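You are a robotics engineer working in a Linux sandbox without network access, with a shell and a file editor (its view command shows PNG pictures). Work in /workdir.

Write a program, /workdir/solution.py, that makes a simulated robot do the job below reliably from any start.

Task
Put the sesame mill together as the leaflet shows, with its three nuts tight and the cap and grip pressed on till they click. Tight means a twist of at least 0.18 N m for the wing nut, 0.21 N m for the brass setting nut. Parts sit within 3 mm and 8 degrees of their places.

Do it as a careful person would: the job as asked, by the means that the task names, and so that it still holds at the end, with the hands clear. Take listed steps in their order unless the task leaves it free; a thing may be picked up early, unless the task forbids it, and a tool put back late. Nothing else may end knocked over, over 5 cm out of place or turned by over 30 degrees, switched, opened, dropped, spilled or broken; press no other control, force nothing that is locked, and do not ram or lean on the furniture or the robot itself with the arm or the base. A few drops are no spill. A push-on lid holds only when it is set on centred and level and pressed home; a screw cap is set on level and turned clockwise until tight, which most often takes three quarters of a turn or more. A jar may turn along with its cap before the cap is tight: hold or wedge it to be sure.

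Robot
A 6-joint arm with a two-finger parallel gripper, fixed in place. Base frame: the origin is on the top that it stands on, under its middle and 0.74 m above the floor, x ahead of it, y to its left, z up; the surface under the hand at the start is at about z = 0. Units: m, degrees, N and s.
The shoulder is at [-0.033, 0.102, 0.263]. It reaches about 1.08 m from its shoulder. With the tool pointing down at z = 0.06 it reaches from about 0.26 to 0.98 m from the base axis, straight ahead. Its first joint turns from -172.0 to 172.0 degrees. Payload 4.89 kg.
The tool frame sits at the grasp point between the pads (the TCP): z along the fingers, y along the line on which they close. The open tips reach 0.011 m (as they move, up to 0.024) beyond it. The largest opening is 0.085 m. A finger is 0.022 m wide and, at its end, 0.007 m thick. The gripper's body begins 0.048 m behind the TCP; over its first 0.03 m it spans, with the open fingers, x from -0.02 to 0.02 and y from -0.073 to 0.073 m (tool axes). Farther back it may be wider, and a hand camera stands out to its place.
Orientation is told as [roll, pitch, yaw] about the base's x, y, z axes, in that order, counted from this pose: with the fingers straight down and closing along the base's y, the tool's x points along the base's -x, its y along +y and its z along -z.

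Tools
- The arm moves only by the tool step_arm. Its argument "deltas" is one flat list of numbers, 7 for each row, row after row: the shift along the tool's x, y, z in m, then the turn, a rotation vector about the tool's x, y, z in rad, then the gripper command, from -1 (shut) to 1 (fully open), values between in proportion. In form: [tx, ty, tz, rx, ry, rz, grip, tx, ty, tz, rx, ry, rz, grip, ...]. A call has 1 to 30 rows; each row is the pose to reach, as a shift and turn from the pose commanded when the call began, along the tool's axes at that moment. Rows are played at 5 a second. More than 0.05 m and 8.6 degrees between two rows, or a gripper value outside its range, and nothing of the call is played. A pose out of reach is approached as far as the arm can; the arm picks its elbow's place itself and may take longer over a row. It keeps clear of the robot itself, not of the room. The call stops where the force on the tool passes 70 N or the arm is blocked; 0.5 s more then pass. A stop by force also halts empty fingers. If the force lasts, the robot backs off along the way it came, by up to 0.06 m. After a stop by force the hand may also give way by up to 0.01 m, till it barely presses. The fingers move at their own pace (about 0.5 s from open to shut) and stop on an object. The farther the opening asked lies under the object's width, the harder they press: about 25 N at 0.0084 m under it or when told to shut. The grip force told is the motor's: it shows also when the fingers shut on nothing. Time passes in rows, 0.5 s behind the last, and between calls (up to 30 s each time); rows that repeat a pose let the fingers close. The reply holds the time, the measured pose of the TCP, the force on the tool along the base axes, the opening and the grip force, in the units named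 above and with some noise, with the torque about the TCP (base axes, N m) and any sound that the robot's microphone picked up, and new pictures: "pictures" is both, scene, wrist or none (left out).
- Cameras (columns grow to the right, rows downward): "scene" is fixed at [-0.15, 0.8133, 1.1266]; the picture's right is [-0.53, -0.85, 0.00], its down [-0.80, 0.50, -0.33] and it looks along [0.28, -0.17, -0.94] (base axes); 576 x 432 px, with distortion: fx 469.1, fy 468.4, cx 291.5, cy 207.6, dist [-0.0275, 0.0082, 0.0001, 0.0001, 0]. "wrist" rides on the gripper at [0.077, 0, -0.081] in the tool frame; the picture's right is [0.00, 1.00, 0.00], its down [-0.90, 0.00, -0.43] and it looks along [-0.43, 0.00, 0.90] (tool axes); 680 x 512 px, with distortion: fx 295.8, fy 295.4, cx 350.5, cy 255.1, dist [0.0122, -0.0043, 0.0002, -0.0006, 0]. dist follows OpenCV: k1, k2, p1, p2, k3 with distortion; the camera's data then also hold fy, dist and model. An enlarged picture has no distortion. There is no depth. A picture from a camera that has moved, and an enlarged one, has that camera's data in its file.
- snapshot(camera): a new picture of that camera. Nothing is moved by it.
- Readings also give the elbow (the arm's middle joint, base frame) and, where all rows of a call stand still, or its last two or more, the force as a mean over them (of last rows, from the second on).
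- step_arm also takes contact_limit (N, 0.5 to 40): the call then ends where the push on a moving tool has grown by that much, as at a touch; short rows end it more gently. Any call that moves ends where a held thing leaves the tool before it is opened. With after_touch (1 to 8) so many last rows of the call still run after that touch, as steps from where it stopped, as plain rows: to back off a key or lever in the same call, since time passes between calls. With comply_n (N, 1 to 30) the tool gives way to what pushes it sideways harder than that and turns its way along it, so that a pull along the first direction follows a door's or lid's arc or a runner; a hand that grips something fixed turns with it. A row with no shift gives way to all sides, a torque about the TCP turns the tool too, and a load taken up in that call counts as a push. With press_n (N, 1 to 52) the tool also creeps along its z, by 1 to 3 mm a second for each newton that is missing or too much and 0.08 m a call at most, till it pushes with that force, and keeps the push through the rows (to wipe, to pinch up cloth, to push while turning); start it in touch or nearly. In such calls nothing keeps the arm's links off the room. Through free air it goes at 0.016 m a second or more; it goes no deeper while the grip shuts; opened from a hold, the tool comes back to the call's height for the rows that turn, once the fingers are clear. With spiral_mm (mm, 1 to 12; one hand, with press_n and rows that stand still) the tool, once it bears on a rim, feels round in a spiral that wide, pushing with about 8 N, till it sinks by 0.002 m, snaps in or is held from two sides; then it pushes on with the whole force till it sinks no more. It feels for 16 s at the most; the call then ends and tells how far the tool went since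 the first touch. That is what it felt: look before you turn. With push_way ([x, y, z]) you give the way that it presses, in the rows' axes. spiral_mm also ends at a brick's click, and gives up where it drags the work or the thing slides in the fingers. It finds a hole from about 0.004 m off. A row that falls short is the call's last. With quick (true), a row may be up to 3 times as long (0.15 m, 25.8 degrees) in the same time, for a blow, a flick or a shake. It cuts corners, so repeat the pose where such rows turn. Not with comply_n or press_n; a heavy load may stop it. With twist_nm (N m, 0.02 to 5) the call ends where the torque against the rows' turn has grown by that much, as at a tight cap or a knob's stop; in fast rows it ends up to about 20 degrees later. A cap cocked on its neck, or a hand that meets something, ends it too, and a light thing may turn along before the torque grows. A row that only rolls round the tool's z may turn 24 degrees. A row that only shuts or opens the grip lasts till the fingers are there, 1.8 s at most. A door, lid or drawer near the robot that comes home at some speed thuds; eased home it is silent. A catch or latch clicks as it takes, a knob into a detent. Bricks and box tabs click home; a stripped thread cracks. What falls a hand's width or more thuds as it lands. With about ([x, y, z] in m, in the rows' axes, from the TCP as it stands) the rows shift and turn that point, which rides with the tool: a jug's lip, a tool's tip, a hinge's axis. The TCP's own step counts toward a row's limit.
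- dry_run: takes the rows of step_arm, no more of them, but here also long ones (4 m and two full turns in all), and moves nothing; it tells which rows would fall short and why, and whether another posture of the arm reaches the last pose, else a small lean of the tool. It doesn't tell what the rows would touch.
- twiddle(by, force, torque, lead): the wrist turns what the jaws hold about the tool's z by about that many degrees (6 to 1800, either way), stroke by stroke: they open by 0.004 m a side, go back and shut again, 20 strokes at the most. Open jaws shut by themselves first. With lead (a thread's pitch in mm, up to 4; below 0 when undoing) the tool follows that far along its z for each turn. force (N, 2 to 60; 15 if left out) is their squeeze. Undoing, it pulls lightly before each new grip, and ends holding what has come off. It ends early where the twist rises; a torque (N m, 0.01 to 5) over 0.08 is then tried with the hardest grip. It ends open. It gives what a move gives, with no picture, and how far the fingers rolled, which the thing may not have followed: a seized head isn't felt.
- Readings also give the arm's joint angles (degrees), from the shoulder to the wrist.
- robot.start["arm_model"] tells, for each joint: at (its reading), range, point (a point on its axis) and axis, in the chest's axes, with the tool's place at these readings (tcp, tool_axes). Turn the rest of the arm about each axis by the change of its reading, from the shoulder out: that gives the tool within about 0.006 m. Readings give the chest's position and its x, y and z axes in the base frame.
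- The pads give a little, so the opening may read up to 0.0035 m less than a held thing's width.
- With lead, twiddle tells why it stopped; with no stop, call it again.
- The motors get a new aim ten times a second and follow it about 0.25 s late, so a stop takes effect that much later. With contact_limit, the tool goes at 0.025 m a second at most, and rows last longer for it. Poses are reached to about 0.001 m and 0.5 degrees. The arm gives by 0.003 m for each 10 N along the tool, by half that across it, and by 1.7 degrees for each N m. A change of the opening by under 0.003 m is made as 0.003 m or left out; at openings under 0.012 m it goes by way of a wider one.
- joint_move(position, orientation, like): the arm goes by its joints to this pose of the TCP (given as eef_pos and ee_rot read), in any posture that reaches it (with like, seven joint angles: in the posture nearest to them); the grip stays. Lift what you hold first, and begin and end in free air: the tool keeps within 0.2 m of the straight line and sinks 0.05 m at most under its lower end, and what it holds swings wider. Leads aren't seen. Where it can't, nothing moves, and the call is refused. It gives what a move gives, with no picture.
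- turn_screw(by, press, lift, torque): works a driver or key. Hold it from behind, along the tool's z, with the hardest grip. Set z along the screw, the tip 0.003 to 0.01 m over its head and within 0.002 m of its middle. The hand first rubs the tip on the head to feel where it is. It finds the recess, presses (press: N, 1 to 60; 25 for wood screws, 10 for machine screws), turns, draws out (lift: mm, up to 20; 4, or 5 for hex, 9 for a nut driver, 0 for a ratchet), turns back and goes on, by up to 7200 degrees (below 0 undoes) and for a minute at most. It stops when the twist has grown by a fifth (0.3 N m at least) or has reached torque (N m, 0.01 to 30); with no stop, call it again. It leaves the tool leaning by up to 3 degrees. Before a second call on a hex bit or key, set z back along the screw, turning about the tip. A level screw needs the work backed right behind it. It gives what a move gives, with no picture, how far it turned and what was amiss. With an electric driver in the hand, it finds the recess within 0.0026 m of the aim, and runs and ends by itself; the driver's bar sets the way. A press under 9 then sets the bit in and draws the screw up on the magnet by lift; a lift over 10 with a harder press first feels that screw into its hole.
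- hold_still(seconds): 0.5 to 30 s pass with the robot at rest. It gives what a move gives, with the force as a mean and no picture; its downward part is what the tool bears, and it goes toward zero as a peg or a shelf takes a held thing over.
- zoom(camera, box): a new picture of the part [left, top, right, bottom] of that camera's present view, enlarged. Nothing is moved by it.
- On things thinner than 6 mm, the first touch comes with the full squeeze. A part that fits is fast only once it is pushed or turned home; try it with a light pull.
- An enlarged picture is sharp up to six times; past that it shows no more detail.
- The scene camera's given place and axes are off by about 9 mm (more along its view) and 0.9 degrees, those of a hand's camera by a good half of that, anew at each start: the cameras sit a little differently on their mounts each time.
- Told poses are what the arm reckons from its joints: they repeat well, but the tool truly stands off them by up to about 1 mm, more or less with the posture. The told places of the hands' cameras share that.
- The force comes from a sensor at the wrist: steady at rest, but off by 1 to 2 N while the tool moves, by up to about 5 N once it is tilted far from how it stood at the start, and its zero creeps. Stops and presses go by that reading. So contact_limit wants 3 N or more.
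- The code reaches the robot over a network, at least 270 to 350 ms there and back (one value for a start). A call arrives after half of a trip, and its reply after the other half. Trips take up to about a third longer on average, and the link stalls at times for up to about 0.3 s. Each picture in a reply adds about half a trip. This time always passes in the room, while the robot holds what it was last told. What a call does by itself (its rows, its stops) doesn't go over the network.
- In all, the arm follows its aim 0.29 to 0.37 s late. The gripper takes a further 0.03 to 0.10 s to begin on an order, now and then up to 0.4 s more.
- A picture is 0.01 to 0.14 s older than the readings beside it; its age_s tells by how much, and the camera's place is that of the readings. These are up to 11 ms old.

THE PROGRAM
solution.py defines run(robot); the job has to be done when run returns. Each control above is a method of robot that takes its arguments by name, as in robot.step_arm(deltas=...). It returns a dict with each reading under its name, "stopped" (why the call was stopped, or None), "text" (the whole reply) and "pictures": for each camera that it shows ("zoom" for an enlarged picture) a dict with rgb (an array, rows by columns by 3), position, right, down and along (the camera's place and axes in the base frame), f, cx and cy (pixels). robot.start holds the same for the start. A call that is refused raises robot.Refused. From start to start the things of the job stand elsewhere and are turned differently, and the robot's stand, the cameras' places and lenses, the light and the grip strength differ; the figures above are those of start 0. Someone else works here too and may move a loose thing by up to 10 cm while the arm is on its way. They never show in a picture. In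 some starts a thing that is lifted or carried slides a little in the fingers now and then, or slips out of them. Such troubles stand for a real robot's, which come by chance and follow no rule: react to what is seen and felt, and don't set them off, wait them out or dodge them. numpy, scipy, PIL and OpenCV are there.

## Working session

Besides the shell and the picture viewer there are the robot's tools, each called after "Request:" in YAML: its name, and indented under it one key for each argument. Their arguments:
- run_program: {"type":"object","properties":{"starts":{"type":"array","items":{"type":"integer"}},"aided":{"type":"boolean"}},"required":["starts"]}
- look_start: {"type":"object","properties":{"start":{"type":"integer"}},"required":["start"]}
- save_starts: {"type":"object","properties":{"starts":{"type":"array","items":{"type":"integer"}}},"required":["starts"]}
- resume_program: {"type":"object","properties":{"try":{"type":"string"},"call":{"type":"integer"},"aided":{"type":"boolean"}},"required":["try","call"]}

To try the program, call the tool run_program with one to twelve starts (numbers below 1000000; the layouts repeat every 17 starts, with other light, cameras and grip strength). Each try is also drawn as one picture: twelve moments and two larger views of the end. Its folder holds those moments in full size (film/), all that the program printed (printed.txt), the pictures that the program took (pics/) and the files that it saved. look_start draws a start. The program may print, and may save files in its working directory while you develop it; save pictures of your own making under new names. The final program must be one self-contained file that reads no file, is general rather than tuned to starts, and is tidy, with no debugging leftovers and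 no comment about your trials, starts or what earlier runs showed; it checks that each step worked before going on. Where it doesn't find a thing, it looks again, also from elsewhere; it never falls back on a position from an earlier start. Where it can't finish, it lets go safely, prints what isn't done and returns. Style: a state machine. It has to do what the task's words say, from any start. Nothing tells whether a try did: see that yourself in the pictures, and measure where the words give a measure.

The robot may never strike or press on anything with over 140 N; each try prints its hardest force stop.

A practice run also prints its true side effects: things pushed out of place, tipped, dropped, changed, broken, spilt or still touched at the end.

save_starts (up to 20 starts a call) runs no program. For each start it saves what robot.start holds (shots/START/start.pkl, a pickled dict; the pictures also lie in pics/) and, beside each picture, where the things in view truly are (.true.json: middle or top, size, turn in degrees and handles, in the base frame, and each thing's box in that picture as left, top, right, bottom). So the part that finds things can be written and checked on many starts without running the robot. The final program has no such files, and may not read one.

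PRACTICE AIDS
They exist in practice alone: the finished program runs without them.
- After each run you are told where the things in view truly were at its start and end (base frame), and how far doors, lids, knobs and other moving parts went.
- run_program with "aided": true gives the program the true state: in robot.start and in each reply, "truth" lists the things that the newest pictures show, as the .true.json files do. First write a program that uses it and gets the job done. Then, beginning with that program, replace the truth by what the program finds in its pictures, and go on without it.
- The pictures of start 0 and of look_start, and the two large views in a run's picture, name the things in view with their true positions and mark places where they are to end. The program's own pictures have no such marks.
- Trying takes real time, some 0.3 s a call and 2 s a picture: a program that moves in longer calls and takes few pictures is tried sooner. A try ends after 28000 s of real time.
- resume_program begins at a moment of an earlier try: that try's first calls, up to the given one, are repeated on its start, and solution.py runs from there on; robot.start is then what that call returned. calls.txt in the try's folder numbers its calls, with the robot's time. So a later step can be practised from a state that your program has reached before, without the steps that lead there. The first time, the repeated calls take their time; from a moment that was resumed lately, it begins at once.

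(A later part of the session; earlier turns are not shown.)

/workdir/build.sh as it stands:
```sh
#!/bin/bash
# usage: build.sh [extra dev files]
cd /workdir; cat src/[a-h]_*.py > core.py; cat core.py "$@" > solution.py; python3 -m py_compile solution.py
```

```bash
cd /workdir && cat src/e_parts.py src/f_hand.py
```

```text
# ---------------------------------------------------------------- the parts

ANY_SIDE, BY_THE_SIDES, BY_THE_ENDS = range(0, 360, 15), (90, 270), (0, 180)
OFF_THE_FLATS = [angle + half for angle in range(-45, 46, 15) for half in (0, 180)]


class Hold(NamedTuple):
    """A way to grip a part: tool is in the part's frame, width lies between the pads, a low cost is better."""
    tool: np.ndarray
    width: float
    cost: float

    @property
    def opening(self):
        return max(self.width + 11, 16)


def holds(width, floor, sides, leans=(0,), spot=(0, 0), cost=0.0):
    """Holds that close on a spot of a part from these sides, with no corner of a finger lower than floor.

    A lean over 0 raises the camera's side of the hand. Earlier leans are better.
    """
    def tips(lean):
        height = floor + 9 * np.sin(np.radians(abs(lean))) + abs(lean) / 25
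        return shift(lean / 7, 0, height) @ FINGERS_DOWN @ turn(y=lean)

    return [Hold(shift(*spot) @ turn(z=side - 90) @ tips(lean) @ shift(z=-tip_reach(width)), width, cost + 3 * rank)
            for rank, lean in enumerate(leans) for side in sides]


def drawer_holds():
    by_the_box = [holds(52, 12, BY_THE_SIDES, (0, 15), (x, 0), abs(x) / 10) for x in (0, -15, 15, 28)]
    by_a_wall = [holds(4, 22, BY_THE_SIDES, (0, 15), (x, y), 6 + abs(x) / 10) for x in (0, -25) for y in (-24, 24)]
    return sum(by_the_box + by_a_wall, holds(14, 16, BY_THE_SIDES, (0, 15), (-61, 0), 8))


def hopper_holds():
    """They pinch its sloping wall."""
    return [Hold(turn(z=side) @ shift(32, 0, 20) @ turn(y=45) @ turn(z=half) @ FINGERS_DOWN @ shift(z=-tip_reach(2)), 3, 0)
            for side in ANY_SIDE for half in (-90, 90)]


def ring_holds(width, leans):
    """Low holds, and high ones for a ring that stands against the mill's plate."""
    return holds(width, 1.5, ANY_SIDE, leans) + holds(width, PLATE_TOP + 0.5, ANY_SIDE, (0, -10, 10), cost=15)


HOLDS = {
    'drawer': drawer_holds(),
    'bush': ring_holds(16, (26, 0, -20)),
    'disc': holds(56, 1.5, OFF_THE_FLATS, (26, 0, -20)) + holds(50, 1.5, BY_THE_SIDES, (26, 0, -20), cost=4),
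    'runner': holds(20, 35, ANY_SIDE, (0, 20, -20)),
    'housing': holds(44, 32.5, ANY_SIDE, (26, 0, -20)),
    'spacer': ring_holds(16, (0, 15, 26, -20)),
    'wing nut': holds(14, 2, BY_THE_SIDES, (0, 15, -15, 26)) + holds(34, 10, BY_THE_ENDS, (0, 15, -15), cost=12),
    'hopper': hopper_holds(),
    'crank': (holds(28, 1.5, BY_THE_SIDES, (0, 15, -15)) + holds(14, 1.5, BY_THE_SIDES, (0, 15, -15), (32, 0), 9)
              + holds(14, 1.5, BY_THE_SIDES, (0, 15, -15), (46, 0), 12)),
    'collar': holds(22, 1.3, ANY_SIDE, (0, 15, -15, 26, -26)),
    'nut': ring_holds(32, (0, 15, -15, -26)),
    'cap': ring_holds(16, (0, 15, -15, -26)),
    'grip': holds(27, 14, ANY_SIDE, (0, 15, -15, 26, -26))}
COLOURS = {'drawer': 'wood', 'grip': 'wood', 'bush': 'brass', 'nut': 'brass', 'housing': 'red', 'cap': 'red',
           'collar': 'blue'}


class Thread(NamedTuple):
    pitch: float
    travel: float  # how far over its seat the nut first takes the thread
    tight: float  # the twist in N m that it is given


THREADS = {'wing nut': Thread(1.0, 6.0, 0.31), 'nut': Thread(1.25, 7.5, 0.33)}
SNAP_TRAVEL = {'cap': 1.0, 'grip': 1.4}
# The ways in which a part may stand turned on its seat; the crank droops till its nut is tight.
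STANCES = {'wing nut': [turn(z=angle) for angle in range(-90, 90, 6)],
           'runner': [turn(z=angle) for angle in range(-30, 30, 5)],
           'crank': [turn(y=angle) for angle in range(0, 7, 2)]}


class Part:
    """One part: where it belongs in the mill's frame, and where it is now in the base frame."""

    def __init__(self, name, kind, seat, entry):
        self.name, self.kind, self.seat = name, kind, seat
        self.entry = entry  # height of its foot where it first meets the mill
        self.shape, self.holds, self.colour = SHAPES[kind], HOLDS[kind], COLOURS.get(kind, 'grey')
        self.thread = THREADS.get(kind)
        self.travel = self.thread.travel if self.thread else SNAP_TRAVEL.get(kind, 0.0)
        self.stances = STANCES.get(kind, [turn()])
        self.height = self.shape.bounds[1][2]
        self.least_share = 0.33 if self.colour == 'wood' else 0.48  # of its edges, that a close picture has to show
        self.pose, self.setbacks = None, 0
        self.mounted, self.fastened, self.done = False, not self.travel, False

    def middle(self, pose=None):
        return carry(self.pose if pose is None else pose, np.mean(self.shape.bounds, 0))

    @property
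    def radius(self):
        return length(np.subtract(*self.shape.bounds)) / 2


def leaflet_order():
    left, right = shift(y=STUD_OFFSET), shift(y=-STUD_OFFSET)
    return [
        Part('drawer', 'drawer', shift(z=PLATE_TOP), PLATE_TOP + 15),
        Part('brass bush', 'bush', shift(z=DECK_TOP), AXLE_TOP),
        Part('lower disc', 'disc', upright(0, 0, DECK_TOP, 90), AXLE_TOP),
        Part('runner', 'runner', upright(0, 0, 67, 91), AXLE_TOP),
        Part('housing', 'housing', upright(0, 0, DECK_TOP, 90), AXLE_TOP),
        Part('first spacer', 'spacer', right @ shift(z=62), STUD_TOP),
        Part('second spacer', 'spacer', left @ shift(z=62), STUD_TOP),
        Part('first wing nut', 'wing nut', right @ shift(z=74), STUD_TOP),
        Part('second wing nut', 'wing nut', left @ shift(z=74), STUD_TOP),
        Part('hopper', 'hopper', shift(z=86), AXLE_TOP),
        Part('crank', 'crank', upright(0, 0, 122, -90), AXLE_TOP),
        Part('blue collar', 'collar', shift(z=134), AXLE_TOP),
        Part('brass setting nut', 'nut', shift(z=142), AXLE_TOP),
        Part('axle cap', 'cap', shift(z=160), AXLE_TOP),
        Part('crank grip', 'grip', shift(0, -CRANK_THROW, 134), 146.0)]


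# ---------------------------------------------------------------- picking and placing

SHUT, HOVER = 0.0, 55.0


def raised(pose, height):
    return shift(z=height) @ pose


def clearance(tool, gap, cloud):
    return hand_shape(round(gap)).distance(carry(inverse(tool), cloud))


def twins(pose, period):
    """The poses in which a part with this period looks the same as in this one."""
    return [pose @ turn(z=angle) for angle in range(0, 360, period or 15)]


def way(start, goal):
    """Waypoints from one pose in free air to another, over everything on the table."""
    def climb(pose):
        reach = length((pose[:3, 3] - FIRST_AXIS)[:2])
        inward = heading(bearing(pose[:3, 3] - FIRST_AXIS)) * (np.clip(reach, 500, 720) - reach)
        return [within_reach(raised(pose, max(115 - pose[2, 3], 0))),
                shift(*inward) @ raised(pose, max(TRAVEL_HEIGHT - pose[2, 3], 0))]

    return [*climb(start), *climb(goal)[::-1], goal]


def room(tool, gap, cloud):
    """How clear hand and arm stay on the way down to this pose; below 0 where it can't get there."""
    if not (reachable(tool) and reachable(raised(tool, HOVER)) and abs(posture(tool)[1]) < ROLL_LIMIT - 6):
        return -1.0
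    near = cloud[length(cloud[:, :2] - tool[:2, 3]) < 290]
    by_the_arm = cdist(forearm(tool), cloud[cloud[:, 2] > 45]).min() - ARM_RADIUS
    return min(by_the_arm, *(clearance(raised(tool, height), gap, near) for height in (0, 20, 45)))


def best_seat(seats, held, gap, cloud):
    """Of these poses for a held part, the one that leaves the hand most room, and that room."""
    tools = [seat @ inverse(held) for seat in seats]
    rooms = [room(tool, gap, cloud) for tool in tools]
    best = np.argmax([min(free, 8) - abs(posture(tool)[1]) / 200 for free, tool in zip(rooms, tools)])
    return seats[best], rooms[best]


def approach(part, tool):
    """Poses from over a part down to the hold; the hopper's wall is met along its slope."""
    near = tool @ shift(z=-22) if part.kind == 'hopper' else raised(tool, 15)
    return [raised(near, HOVER - 15), near, tool]


class Hand:
    """Takes parts up and brings them to their places."""

    def __init__(self, arm, bench):
        self.arm, self.bench = arm, bench
        self.hold = self.held = None  # how the part is gripped, and its pose in the tool frame

    def travel(self, goal, **options):
        self.arm.sync()
        self.arm.go(*way(self.arm.aim, goal), rest=2, **options)

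    def plan_hold(self, part, seats=None):
        """The best hold for taking the part up, and for setting it on one of seats(hold); None if there is none."""
        cloud, ranked = self.bench.cloud(but=part), []
        for hold in part.holds:
            tool = part.pose @ hold.tool
            free = room(tool, hold.opening, cloud)
            if free > 0.5:
                ranked.append((hold.cost - min(free, 12) + abs(posture(tool)[1]) / 100, hold))
        for _, hold in sorted(ranked, key=lambda entry: entry[0]):
            tool = part.pose @ hold.tool
            if ((seats is None or best_seat(seats(hold), inverse(hold.tool), hold.opening, cloud)[1] > 0.5)
                    and self.arm.can_go(*way(self.arm.aim, approach(part, tool)[0]), tool)):
                return hold
        return None

    def pick(self, part, hold):
        """Takes the part up after a last look at it; tells whether it was still there."""
        arm = self.arm
        self.travel(approach(part, part.pose @ hold.tool)[0], opening=hold.opening)
        if not self.bench.confirm(part):
            return False
        if not arm.move(*approach(part, part.pose @ hold.tool), step=8, contact_limit=7, rest=2):
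            raise Setback(f'the fingers met something beside the {part.name}')
        self.hold, self.held = hold, inverse(arm.pose) @ part.pose
        self.held[1, 3] = inverse(hold.tool)[1, 3]
        arm.set_opening(SHUT)
        if not self.holding():
            raise Setback(f'the {part.name} is not between the pads')
        loose = raised(arm.aim, 4)
        clear = shift(*self.bench.way_out(part)) @ loose
        arm.go(loose, clear, raised(clear, 12), step=8)
        return True

    def holding(self):
        return self.hold is not None and self.hold.width - 2.5 < self.arm.gap < self.hold.width + 2

    def inspect(self, part):
        """Looks how the part sits between the pads; tells whether it still sits as it was taken."""
        view = self.arm.look(part.middle(self.arm.pose @ self.held), part.radius + 8)
        pose, across = view.tool @ self.held, view.tool[:3, 1]
        along = np.cross(across, UP)
        along /= length(along)
        pivot = carry(view.tool, (0, 0, tip_reach(self.hold.width) - 4))

        def model(n):
            tilted = shift(*pivot) @ turn(*(across * n[3] + UP * n[4])) @ shift(*-pivot)
            return shift(*(along * n[0] + across * n[1] + UP * n[2])) @ tilted @ pose, None

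        numbers, share = refine([view], part.shape, model, (1.0, 0.3, 0.1, 0.3, 1.0 if part.shape.period else 0.01))
        DEBUG('inspect', part, view, pose, model(numbers)[0], numbers, share)
        self.held = inverse(view.tool) @ model(numbers)[0]
        return share > part.least_share and abs(numbers[0]) < (2.5 if part.kind == 'hopper' else 1.2)

    def bring(self, part, goal):
        """Carries the part to this pose in free air."""
        self.travel(goal @ inverse(self.held))
        if not (self.holding() and self.inspect(part)):
            raise Setback(f'the {part.name} has moved in the fingers')
        self.arm.land(goal @ inverse(self.held))

    def height_over(self, seat):
        return (self.arm.pose @ self.held)[2, 3] - seat[2, 3]

    def lower(self, seat, limit=10):
        """Lowers the held part toward seat till it bears; tells how far over seat it then is."""
        self.arm.move(raised(self.arm.aim, -self.height_over(seat) - 2.5), step=5, contact_limit=limit, rest=1)
        return self.height_over(seat)

    def insert(self, part, seat):
        """Lowers the held part onto seat; where it bears on a rim, it feels round for the way in."""
        arm = self.arm
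        for twist in (0, 4, -8, 4):
            if self.lower(seat) < 2:
                return
            if twist and part.shape.period:
                axis = shift(*seat[:3, 3])
                arm.move(axis @ turn(z=twist) @ inverse(axis) @ raised(arm.aim, 1), rest=1)
            arm.play([arm.aim] * 2, press_n=8, spiral_mm=3, push_way=(-arm.aim[2, :3]).tolist())
            DEBUG_NOTE('spiral', part.name, round(self.height_over(seat), 1), arm.reply['text'])
        if self.lower(seat) > 2:
            raise Setback(f'the {part.name} does not go down')

    def release(self, part, height):
        """Lets go and rises till the TCP is this high."""
        part.pose = self.arm.pose @ self.held
        self.arm.set_opening(self.hold.opening)
        self.hold = self.held = None
        away = approach(part, self.arm.aim)[1]
        self.arm.go(away, step=8)
        self.arm.go(within_reach(raised(away, max(height - away[2, 3], 0))), step=25)

    def set_down(self, part):
        """Stands the held part on a free place of the table, turned as it will be in the mill."""
        bench, arm = self.bench, self.arm
        cloud = bench.cloud(but=part)
        places = [bench.mill @ shift(x, y, -part.seat[2, 3]) @ shift(*-part.seat[:2, 3]) @ part.seat
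                  for x in range(-220, 41, 20) for y in range(-280, 241, 20)]
        places.sort(key=lambda place: apart(place, arm.pose) / 20
                    - min(length(cloud[:, :2] - part.middle(place)[:2]).min() - part.radius, 60))
        held = inverse(self.hold.tool)
        for place in places:
            seat, free = best_seat(twins(place, part.shape.period), held, self.hold.opening, cloud)
            if free > 5:
                break
        self.travel(raised(seat, 25) @ inverse(held))
        arm.move(raised(arm.aim, -45), step=5, contact_limit=5)
        self.release(part, 120)
        part.pose = seat
```

```bash
cd /workdir && cat src/g_fit.py src/h_job.py; cat devlib.py; ls runs
```

```text
# ---------------------------------------------------------------- fastening

def slide_in(hand, seat):
    """Sets the held drawer on the plate and slides it in as far as seat."""
    arm, start = hand.arm, hand.arm.pose @ hand.held
    arm.move(raised(arm.aim, 0.5 - hand.height_over(seat)), step=5, contact_limit=7, rest=1)
    if not arm.move(shift(*(seat - start)[:2, 3]) @ arm.aim, step=5, contact_limit=9, rest=1):
        raise Setback('the drawer does not enter its slot')
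    hand.lower(seat, 5)


def push_home(hand, drawer):
    """Pushes the drawer to its stop, with a finger on either side of its handle."""
    arm, mill = hand.arm, hand.bench.mill

    def behind(x):
        return mill @ shift(x - 58.3, 0, PLATE_TOP + 17) @ FINGERS_DOWN @ turn(y=-20) @ shift(z=-tip_reach(22))

    start = behind((inverse(mill) @ drawer.pose)[0, 3] - 10)
    hand.travel(raised(start, 50), opening=22)
    if not arm.move(start, step=6, contact_limit=7):
        raise Setback('the fingers met something behind the drawer')
    arm.move(behind(6), step=5, contact_limit=12)
    arm.go(behind(-30), raised(behind(-30), 60), step=15)


def screw(hand, nut, seat):
    """Runs a nut down its thread stroke by stroke, and tightens it."""
    arm, thread, winged = hand.arm, nut.thread, nut.kind == 'wing nut'
    width, foot, yaw = nut.holds[0].width, max(nut.pose[2, 3], seat[2, 3]), yaw_of(nut.pose)
    lean, stroke = (7, 180) if winged else (0, 300)  # leaning keeps the knuckles off the axle

    def stand(yaw):
        toward_axle = bearing((hand.bench.mill - seat)[:3, 3])
        return hand_at((*seat[:2, 3], foot + 7), yaw, lean, toward_axle) @ shift(z=4 - tip_reach(width))

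    def wound_back():
        """The place to grip from which the wrist has far to roll; a wing nut is taken between its wings."""
        if winged:
            return min(stand(yaw), stand(yaw + 180), key=lambda tool: abs(posture(tool)[1] + 75))
        return stand(posture(stand(0))[0] + 152)

    def roll(by, per_row, **options):
        parts = np.linspace(0, 1, int(np.ceil(by / per_row)) + 1)[1:]
        return arm.play([arm.aim @ shift(z=thread.pitch * by * part / 360) @ turn(z=by * part)
                         for part in (*parts, 1)], **options)

    def grip():
        """Takes the nut, and tells the twist that the hand reads when it is free."""
        arm.sync()
        arm.move(wound_back(), step=7, contact_limit=8, rest=1)
        idle = arm.twist
        arm.set_opening(SHUT)
        if abs(arm.gap - width) > 2.5:
            raise Setback(f'the {nut.name} is not between the pads')
        return idle

    def let_go():
        arm.set_opening(width + 10)
        lift = 20 * winged
        arm.go(raised(arm.aim, lift), raised(wound_back(), lift), rest=1)

    hand.travel(raised(wound_back(), 25), opening=width + 10)
    for _ in range(int((nut.travel + 3) / thread.pitch * 360 / stroke) + 3):
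        grip()
        begun = posture(arm.pose)[1]
        snug = not roll(min(stroke, ROLL_LIMIT - 3 - begun), 12, twist_nm=0.09)
        foot = max(foot - thread.pitch * (posture(arm.pose)[1] - begun) / 360, seat[2, 3])
        yaw = yaw_of(arm.pose @ FINGERS_DOWN)
        let_go()
        if snug:
            break
    idle, twists = grip(), []
    while len(twists) < 36 and max(twists, default=0) < thread.tight:
        roll(3, 3)
        twists.append(arm.twist - idle)
    DEBUG_NOTE('tighten', nut.name, _, round(foot, 1), np.round(twists, 2), arm.gap)
    arm.set_opening(width + 12)
    arm.go(raised(arm.aim, 30), step=10)
    return max(twists)


def press(hand, part, seat):
    """Presses on a part with the shut fingertips, harder and harder till it clicks or the push is at its limit."""
    arm, clicks = hand.arm, hand.arm.clicks
    top = part.pose[2, 3] + part.height
    over = hand_at((*seat[:2, 3], top + 6), yaw_of(hand.bench.mill)) @ shift(z=-tip_reach(SHUT))
    hand.travel(over, opening=SHUT)
    idle = arm.force[2]
    arm.move(raised(over, seat[2, 3] + part.height - top - 12), step=3, contact_limit=4)
    for _ in range(20):
        if arm.force[2] - idle > 52 or arm.clicks > clicks:
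            break
        arm.play([raised(arm.aim, -2)] * 2)
    DEBUG_NOTE('press', part.name, round(arm.force[2] - idle), arm.clicks - clicks, round(arm.pose[2, 3] - tip_reach(0), 1))
    arm.go(raised(over, 20), step=8)


# ---------------------------------------------------------------- the job

class Job:
    """The state machine: each state is a method that returns the next state, or None at the end."""

    MOST_SETBACKS = 8

    def __init__(self, robot):
        self.refusal = robot.Refused
        self.arm = Arm(robot)
        self.bench = Bench(self.arm, leaflet_order())
        self.hand = Hand(self.arm, self.bench)
        self.part = self.bench.parts[0]
        self.last_seen, self.clicks = None, 0

    def run(self, state=None):
        state = state or self.find_mill
        while state is not None:
            DEBUG_STATE(self, state)
            try:
                state = state()
            except (Setback, self.refusal) as setback:
                print(f'{self.part.name}: {setback}')
                self.part.setbacks += 1
                state = self.recover if self.part.setbacks <= self.MOST_SETBACKS else self.give_up

    def seat(self, part):
        """Where the part belongs; the crank follows the runner's hexagon, and the grip the crank's pin."""
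        seat, poses = self.bench.mill @ part.seat, {other.kind: other.pose for other in self.bench.parts}
        if part.kind == 'crank':
            return seat @ turn(z=wrap(yaw_of(inverse(seat) @ poses['runner']), 60))
        if part.kind == 'grip':
            return upright(*(self.bench.mill[:3, 3] + heading(yaw_of(poses['crank'])) * CRANK_THROW)[:2], seat[2, 3])
        return seat

    def drop_offs(self, hold):
        """The poses in which the hand may let go of the part, if it has it in this hold."""
        part = self.part
        if part.kind == 'drawer':
            return [self.seat(part) @ shift(x=-74 - hold.tool[0, 3])]
        return twins(raised(self.seat(part), part.travel), 0 if part.thread else part.shape.period)

    def find_mill(self):
        self.bench.find_mill()
        return self.survey

    def survey(self):
        self.bench.survey()
        return self.choose

    def choose(self):
        waiting = [part for part in self.bench.parts if not part.done]
        if not waiting:
            return self.finish
        self.part, self.last_seen, self.clicks = waiting[0], None, self.arm.clicks
        if self.part.kind == 'grip':
            return self.measure_crank
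        return self.find if self.part.pose is None else self.take

    def measure_crank(self):
        """The crank droops till its nut is tight, so its pin is measured only now, from above."""
        bench = self.bench
        crank = next(part for part in bench.parts if part.kind == 'crank')
        seat, yaw = bench.mill @ crank.seat, yaw_of(bench.mill)
        self.hand.travel(hand_at(carry(bench.mill, (0, -45, 235)), yaw), opening=FULL_OPENING)
        view = self.arm.look(crank.middle(seat), crank.radius + 8)
        pose, share = fit_upright([view], crank.shape, seat, 1, range(-30, 31, 2), bench.solids(but=crank))
        DEBUG('crank', crank, view, seat, pose, np.r_[(pose - seat)[:3, 3], yaw_of(inverse(seat) @ pose)], share)
        if share > 0.4:
            crank.pose = pose
        return self.find if self.part.pose is None else self.take

    def find(self):
        """Looks for the part round its last known place, then in the mill, then on the whole table."""
        part, bench = self.part, self.bench
        part.pose, part.mounted = None, False
        if self.last_seen is not None:
            bench.search(part, self.last_seen)
        if part.pose is None and bench.off_seat(part, self.seat(part)) is not None:
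            part.mounted = True
            return self.check
        if part.pose is None:
            bench.survey(yaw=(40, -40, 90, 0)[part.setbacks % 4])
        if part.pose is None:
            raise Setback('it is not to be seen')
        return self.take

    def take(self):
        part, hand = self.part, self.hand
        self.last_seen = part.middle()
        hold = hand.plan_hold(part, self.drop_offs)
        spare = None if hold else hand.plan_hold(part)
        if not (hold or spare):
            raise Setback('the fingers have no room round it')
        if not hand.pick(part, hold or spare):
            raise Setback('it is no longer where it was')
        if spare:
            raise Setback('it has to be moved to get a better hold on it')
        return self.put

    def put(self):
        part, hand = self.part, self.hand
        seat, _ = best_seat(self.drop_offs(hand.hold), hand.held, hand.hold.opening, self.bench.cloud(but=part))
        if part.kind == 'drawer':
            hand.bring(part, self.seat(part) @ shift(-106, 0, 20))
            slide_in(hand, seat)
        else:
            hand.bring(part, raised(seat, part.entry + 5 - seat[2, 3]))
            hand.insert(part, seat)
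        part.mounted = True
        hand.release(part, 215)
        return self.push if part.kind == 'drawer' else self.check

    def check(self):
        """Looks at the part in the mill, and goes on to what it still needs."""
        part = self.part
        off = self.bench.off_seat(part, self.seat(part))
        if off is None:
            part.mounted = False
            raise Setback('it is not in its place')
        if part.kind == 'drawer' and off > 2:
            return self.push
        if off < part.travel + 3 and not part.fastened:
            return self.tighten if part.thread else self.press_on
        if off > 3:
            part.mounted = False
            raise Setback(f'it stands {off:.0f} mm over its seat')
        part.done = True
        return self.choose

    def push(self):
        push_home(self.hand, self.part)
        return self.check

    def tighten(self):
        part = self.part
        part.fastened = screw(self.hand, part, self.seat(part)) > 0.26
        if not part.fastened:
            raise Setback('it is not tight yet')
        return self.check

    def press_on(self):
        part = self.part
        press(self.hand, part, self.seat(part))
        part.fastened = self.arm.clicks > self.clicks
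        if not part.fastened:
            raise Setback('it has not clicked')
        return self.check

    def free_hand(self):
        """Lets go of a held part where it is safe, and lifts the hand clear."""
        part, hand, arm = self.part, self.hand, self.arm
        arm.wait()
        if hand.holding():
            now = arm.pose @ hand.held
            if now[2, 3] < part.entry - 6 and apart(now, self.seat(part)) < 5:
                part.mounted = True
                hand.release(part, 215)
            else:
                hand.set_down(part)
                self.last_seen = part.middle()
        else:
            if hand.hold is not None:
                self.last_seen, hand.hold = arm.pose[:3, 3], None
            arm.set_opening(min(max(arm.opening, arm.gap + 10), FULL_OPENING))
            arm.move(raised(arm.aim, 15), step=8)
        arm.move(self.bench.rise(), step=25)

    def recover(self):
        self.free_hand()
        if self.bench.table_tint is None:
            return self.find_mill
        return self.check if self.part.mounted else self.find

    def give_up(self):
        try:
            self.free_hand()
        except (Setback, self.refusal) as setback:
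            print(f'The hand could not be cleared: {setback}')
        print('Not done:', ', '.join(part.name for part in self.bench.parts if not part.done))

    def finish(self):
        self.arm.move(self.bench.rise(300), opening=FULL_OPENING)
        print('The mill is together.')


def run(robot):
    Job(robot).run()
import pickle, numpy as np, cv2
from core import *
import core
np.set_printoptions(suppress=True,precision=2,linewidth=160)
def mkview(d):
    v=View.__new__(View); v.rgb=d['rgb'] if d['rgb'].ndim==3 else cv2.imdecode(d['rgb'],1); v.gap=d['gap']; v.mount=d['mount']; v.focal=d['focal']; v.centre=d['centre']; v.tool=d['tool']
    v.size=np.array(v.rgb.shape[1::-1]); v.image=cv2.GaussianBlur(np.log(v.rgb.astype(np.float32)+20),(0,0),0.8); v._fields={}
    return v
def load(p):
    d=pickle.load(open(p,'rb')); d['views']=[mkview(x) for x in d['views']]; return d
def draw(view,items,solids=(),s=1):
    im=cv2.resize(view.rgb[...,::-1],None,fx=s,fy=s,interpolation=cv2.INTER_CUBIC).copy()
    for sh,po in items:
        p,n=view.edges(sh,po,solids)
        for q in view.project(carry(po,p)):
            cv2.circle(im,(int(round((q[0]+.5)*s-.5)),int(round((q[1]+.5)*s-.5))),1,(255,0,255),-1)
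    return im
KIND={'meal drawer':'drawer','short brass bush':'bush','lower grinding disc':'disc','mill runner':'runner','mill housing':'housing','white spacer':'spacer','wing nut':'wing nut','steel hopper':'hopper','mill crank':'crank','blue collar':'collar','brass setting nut':'nut','axle cap':'cap','crank grip':'grip'}
def true_pose(t):
    k=KIND[t['name']]; c=np.array(t['centre'])*1000; p=upright(c[0],c[1],0,t['yaw'])
    if k=='drawer': p=p@turn(z=90)@shift(x=12)
    if k=='crank': p=p@shift(x=-34.3)
    return k,p
def crop(view,c,r,items=(),solids=(),size=300):
    q=view.project(c); h=r*view.scale(c); s=size/(2*h)
    A=np.array([[s,0,size/2-s*q[0]],[0,s,size/2-s*q[1]]])
    im=cv2.warpAffine(view.rgb[...,::-1].copy(),A,(size,size),flags=cv2.INTER_CUBIC)
    for sh,po in items:
        p,n=view.edges(sh,po,solids)
        for u in view.project(carry(po,p)):
            u=A@(*u,1); cv2.circle(im,(int(round(u[0])),int(round(u[1]))),1,(255,0,255),-1)
    return im
class FA:
    aim=hand_at((250,400,300),0)
    def can_go(s,*a): return True
def job_at(run,n):
    d=pickle.load(open('/workdir/runs/%s/st/%d.pkl'%(run,n),'rb'))
    j=Job.__new__(Job); j.arm=FA(); j.bench=Bench(j.arm,leaflet_order()); vars(j.bench).update(d['bench']); j.hand=Hand(j.arm,j.bench)
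    for p,v in zip(j.bench.parts,d['parts']): vars(p).update(v)
    j.part=j.bench.parts[d['part']]; return j
002_start2
003_start5
004_start5
005_start5
006_start5
008_start22
009_start10
009_start12
009_start5
009_start8
010_start5
011_start5
012_start12
012_start4
012_start5
013_start4
014_start4
015_start4
016_start4
017_start5
018_start5
019_start4
020_start4
021_start4
022_start4
023_start2
024_start10
024_start11
024_start15
024_start8
```

```bash
cd /workdir && ./build.sh dev_base.py && cp -r src src_025
```

```text
(no output)
```

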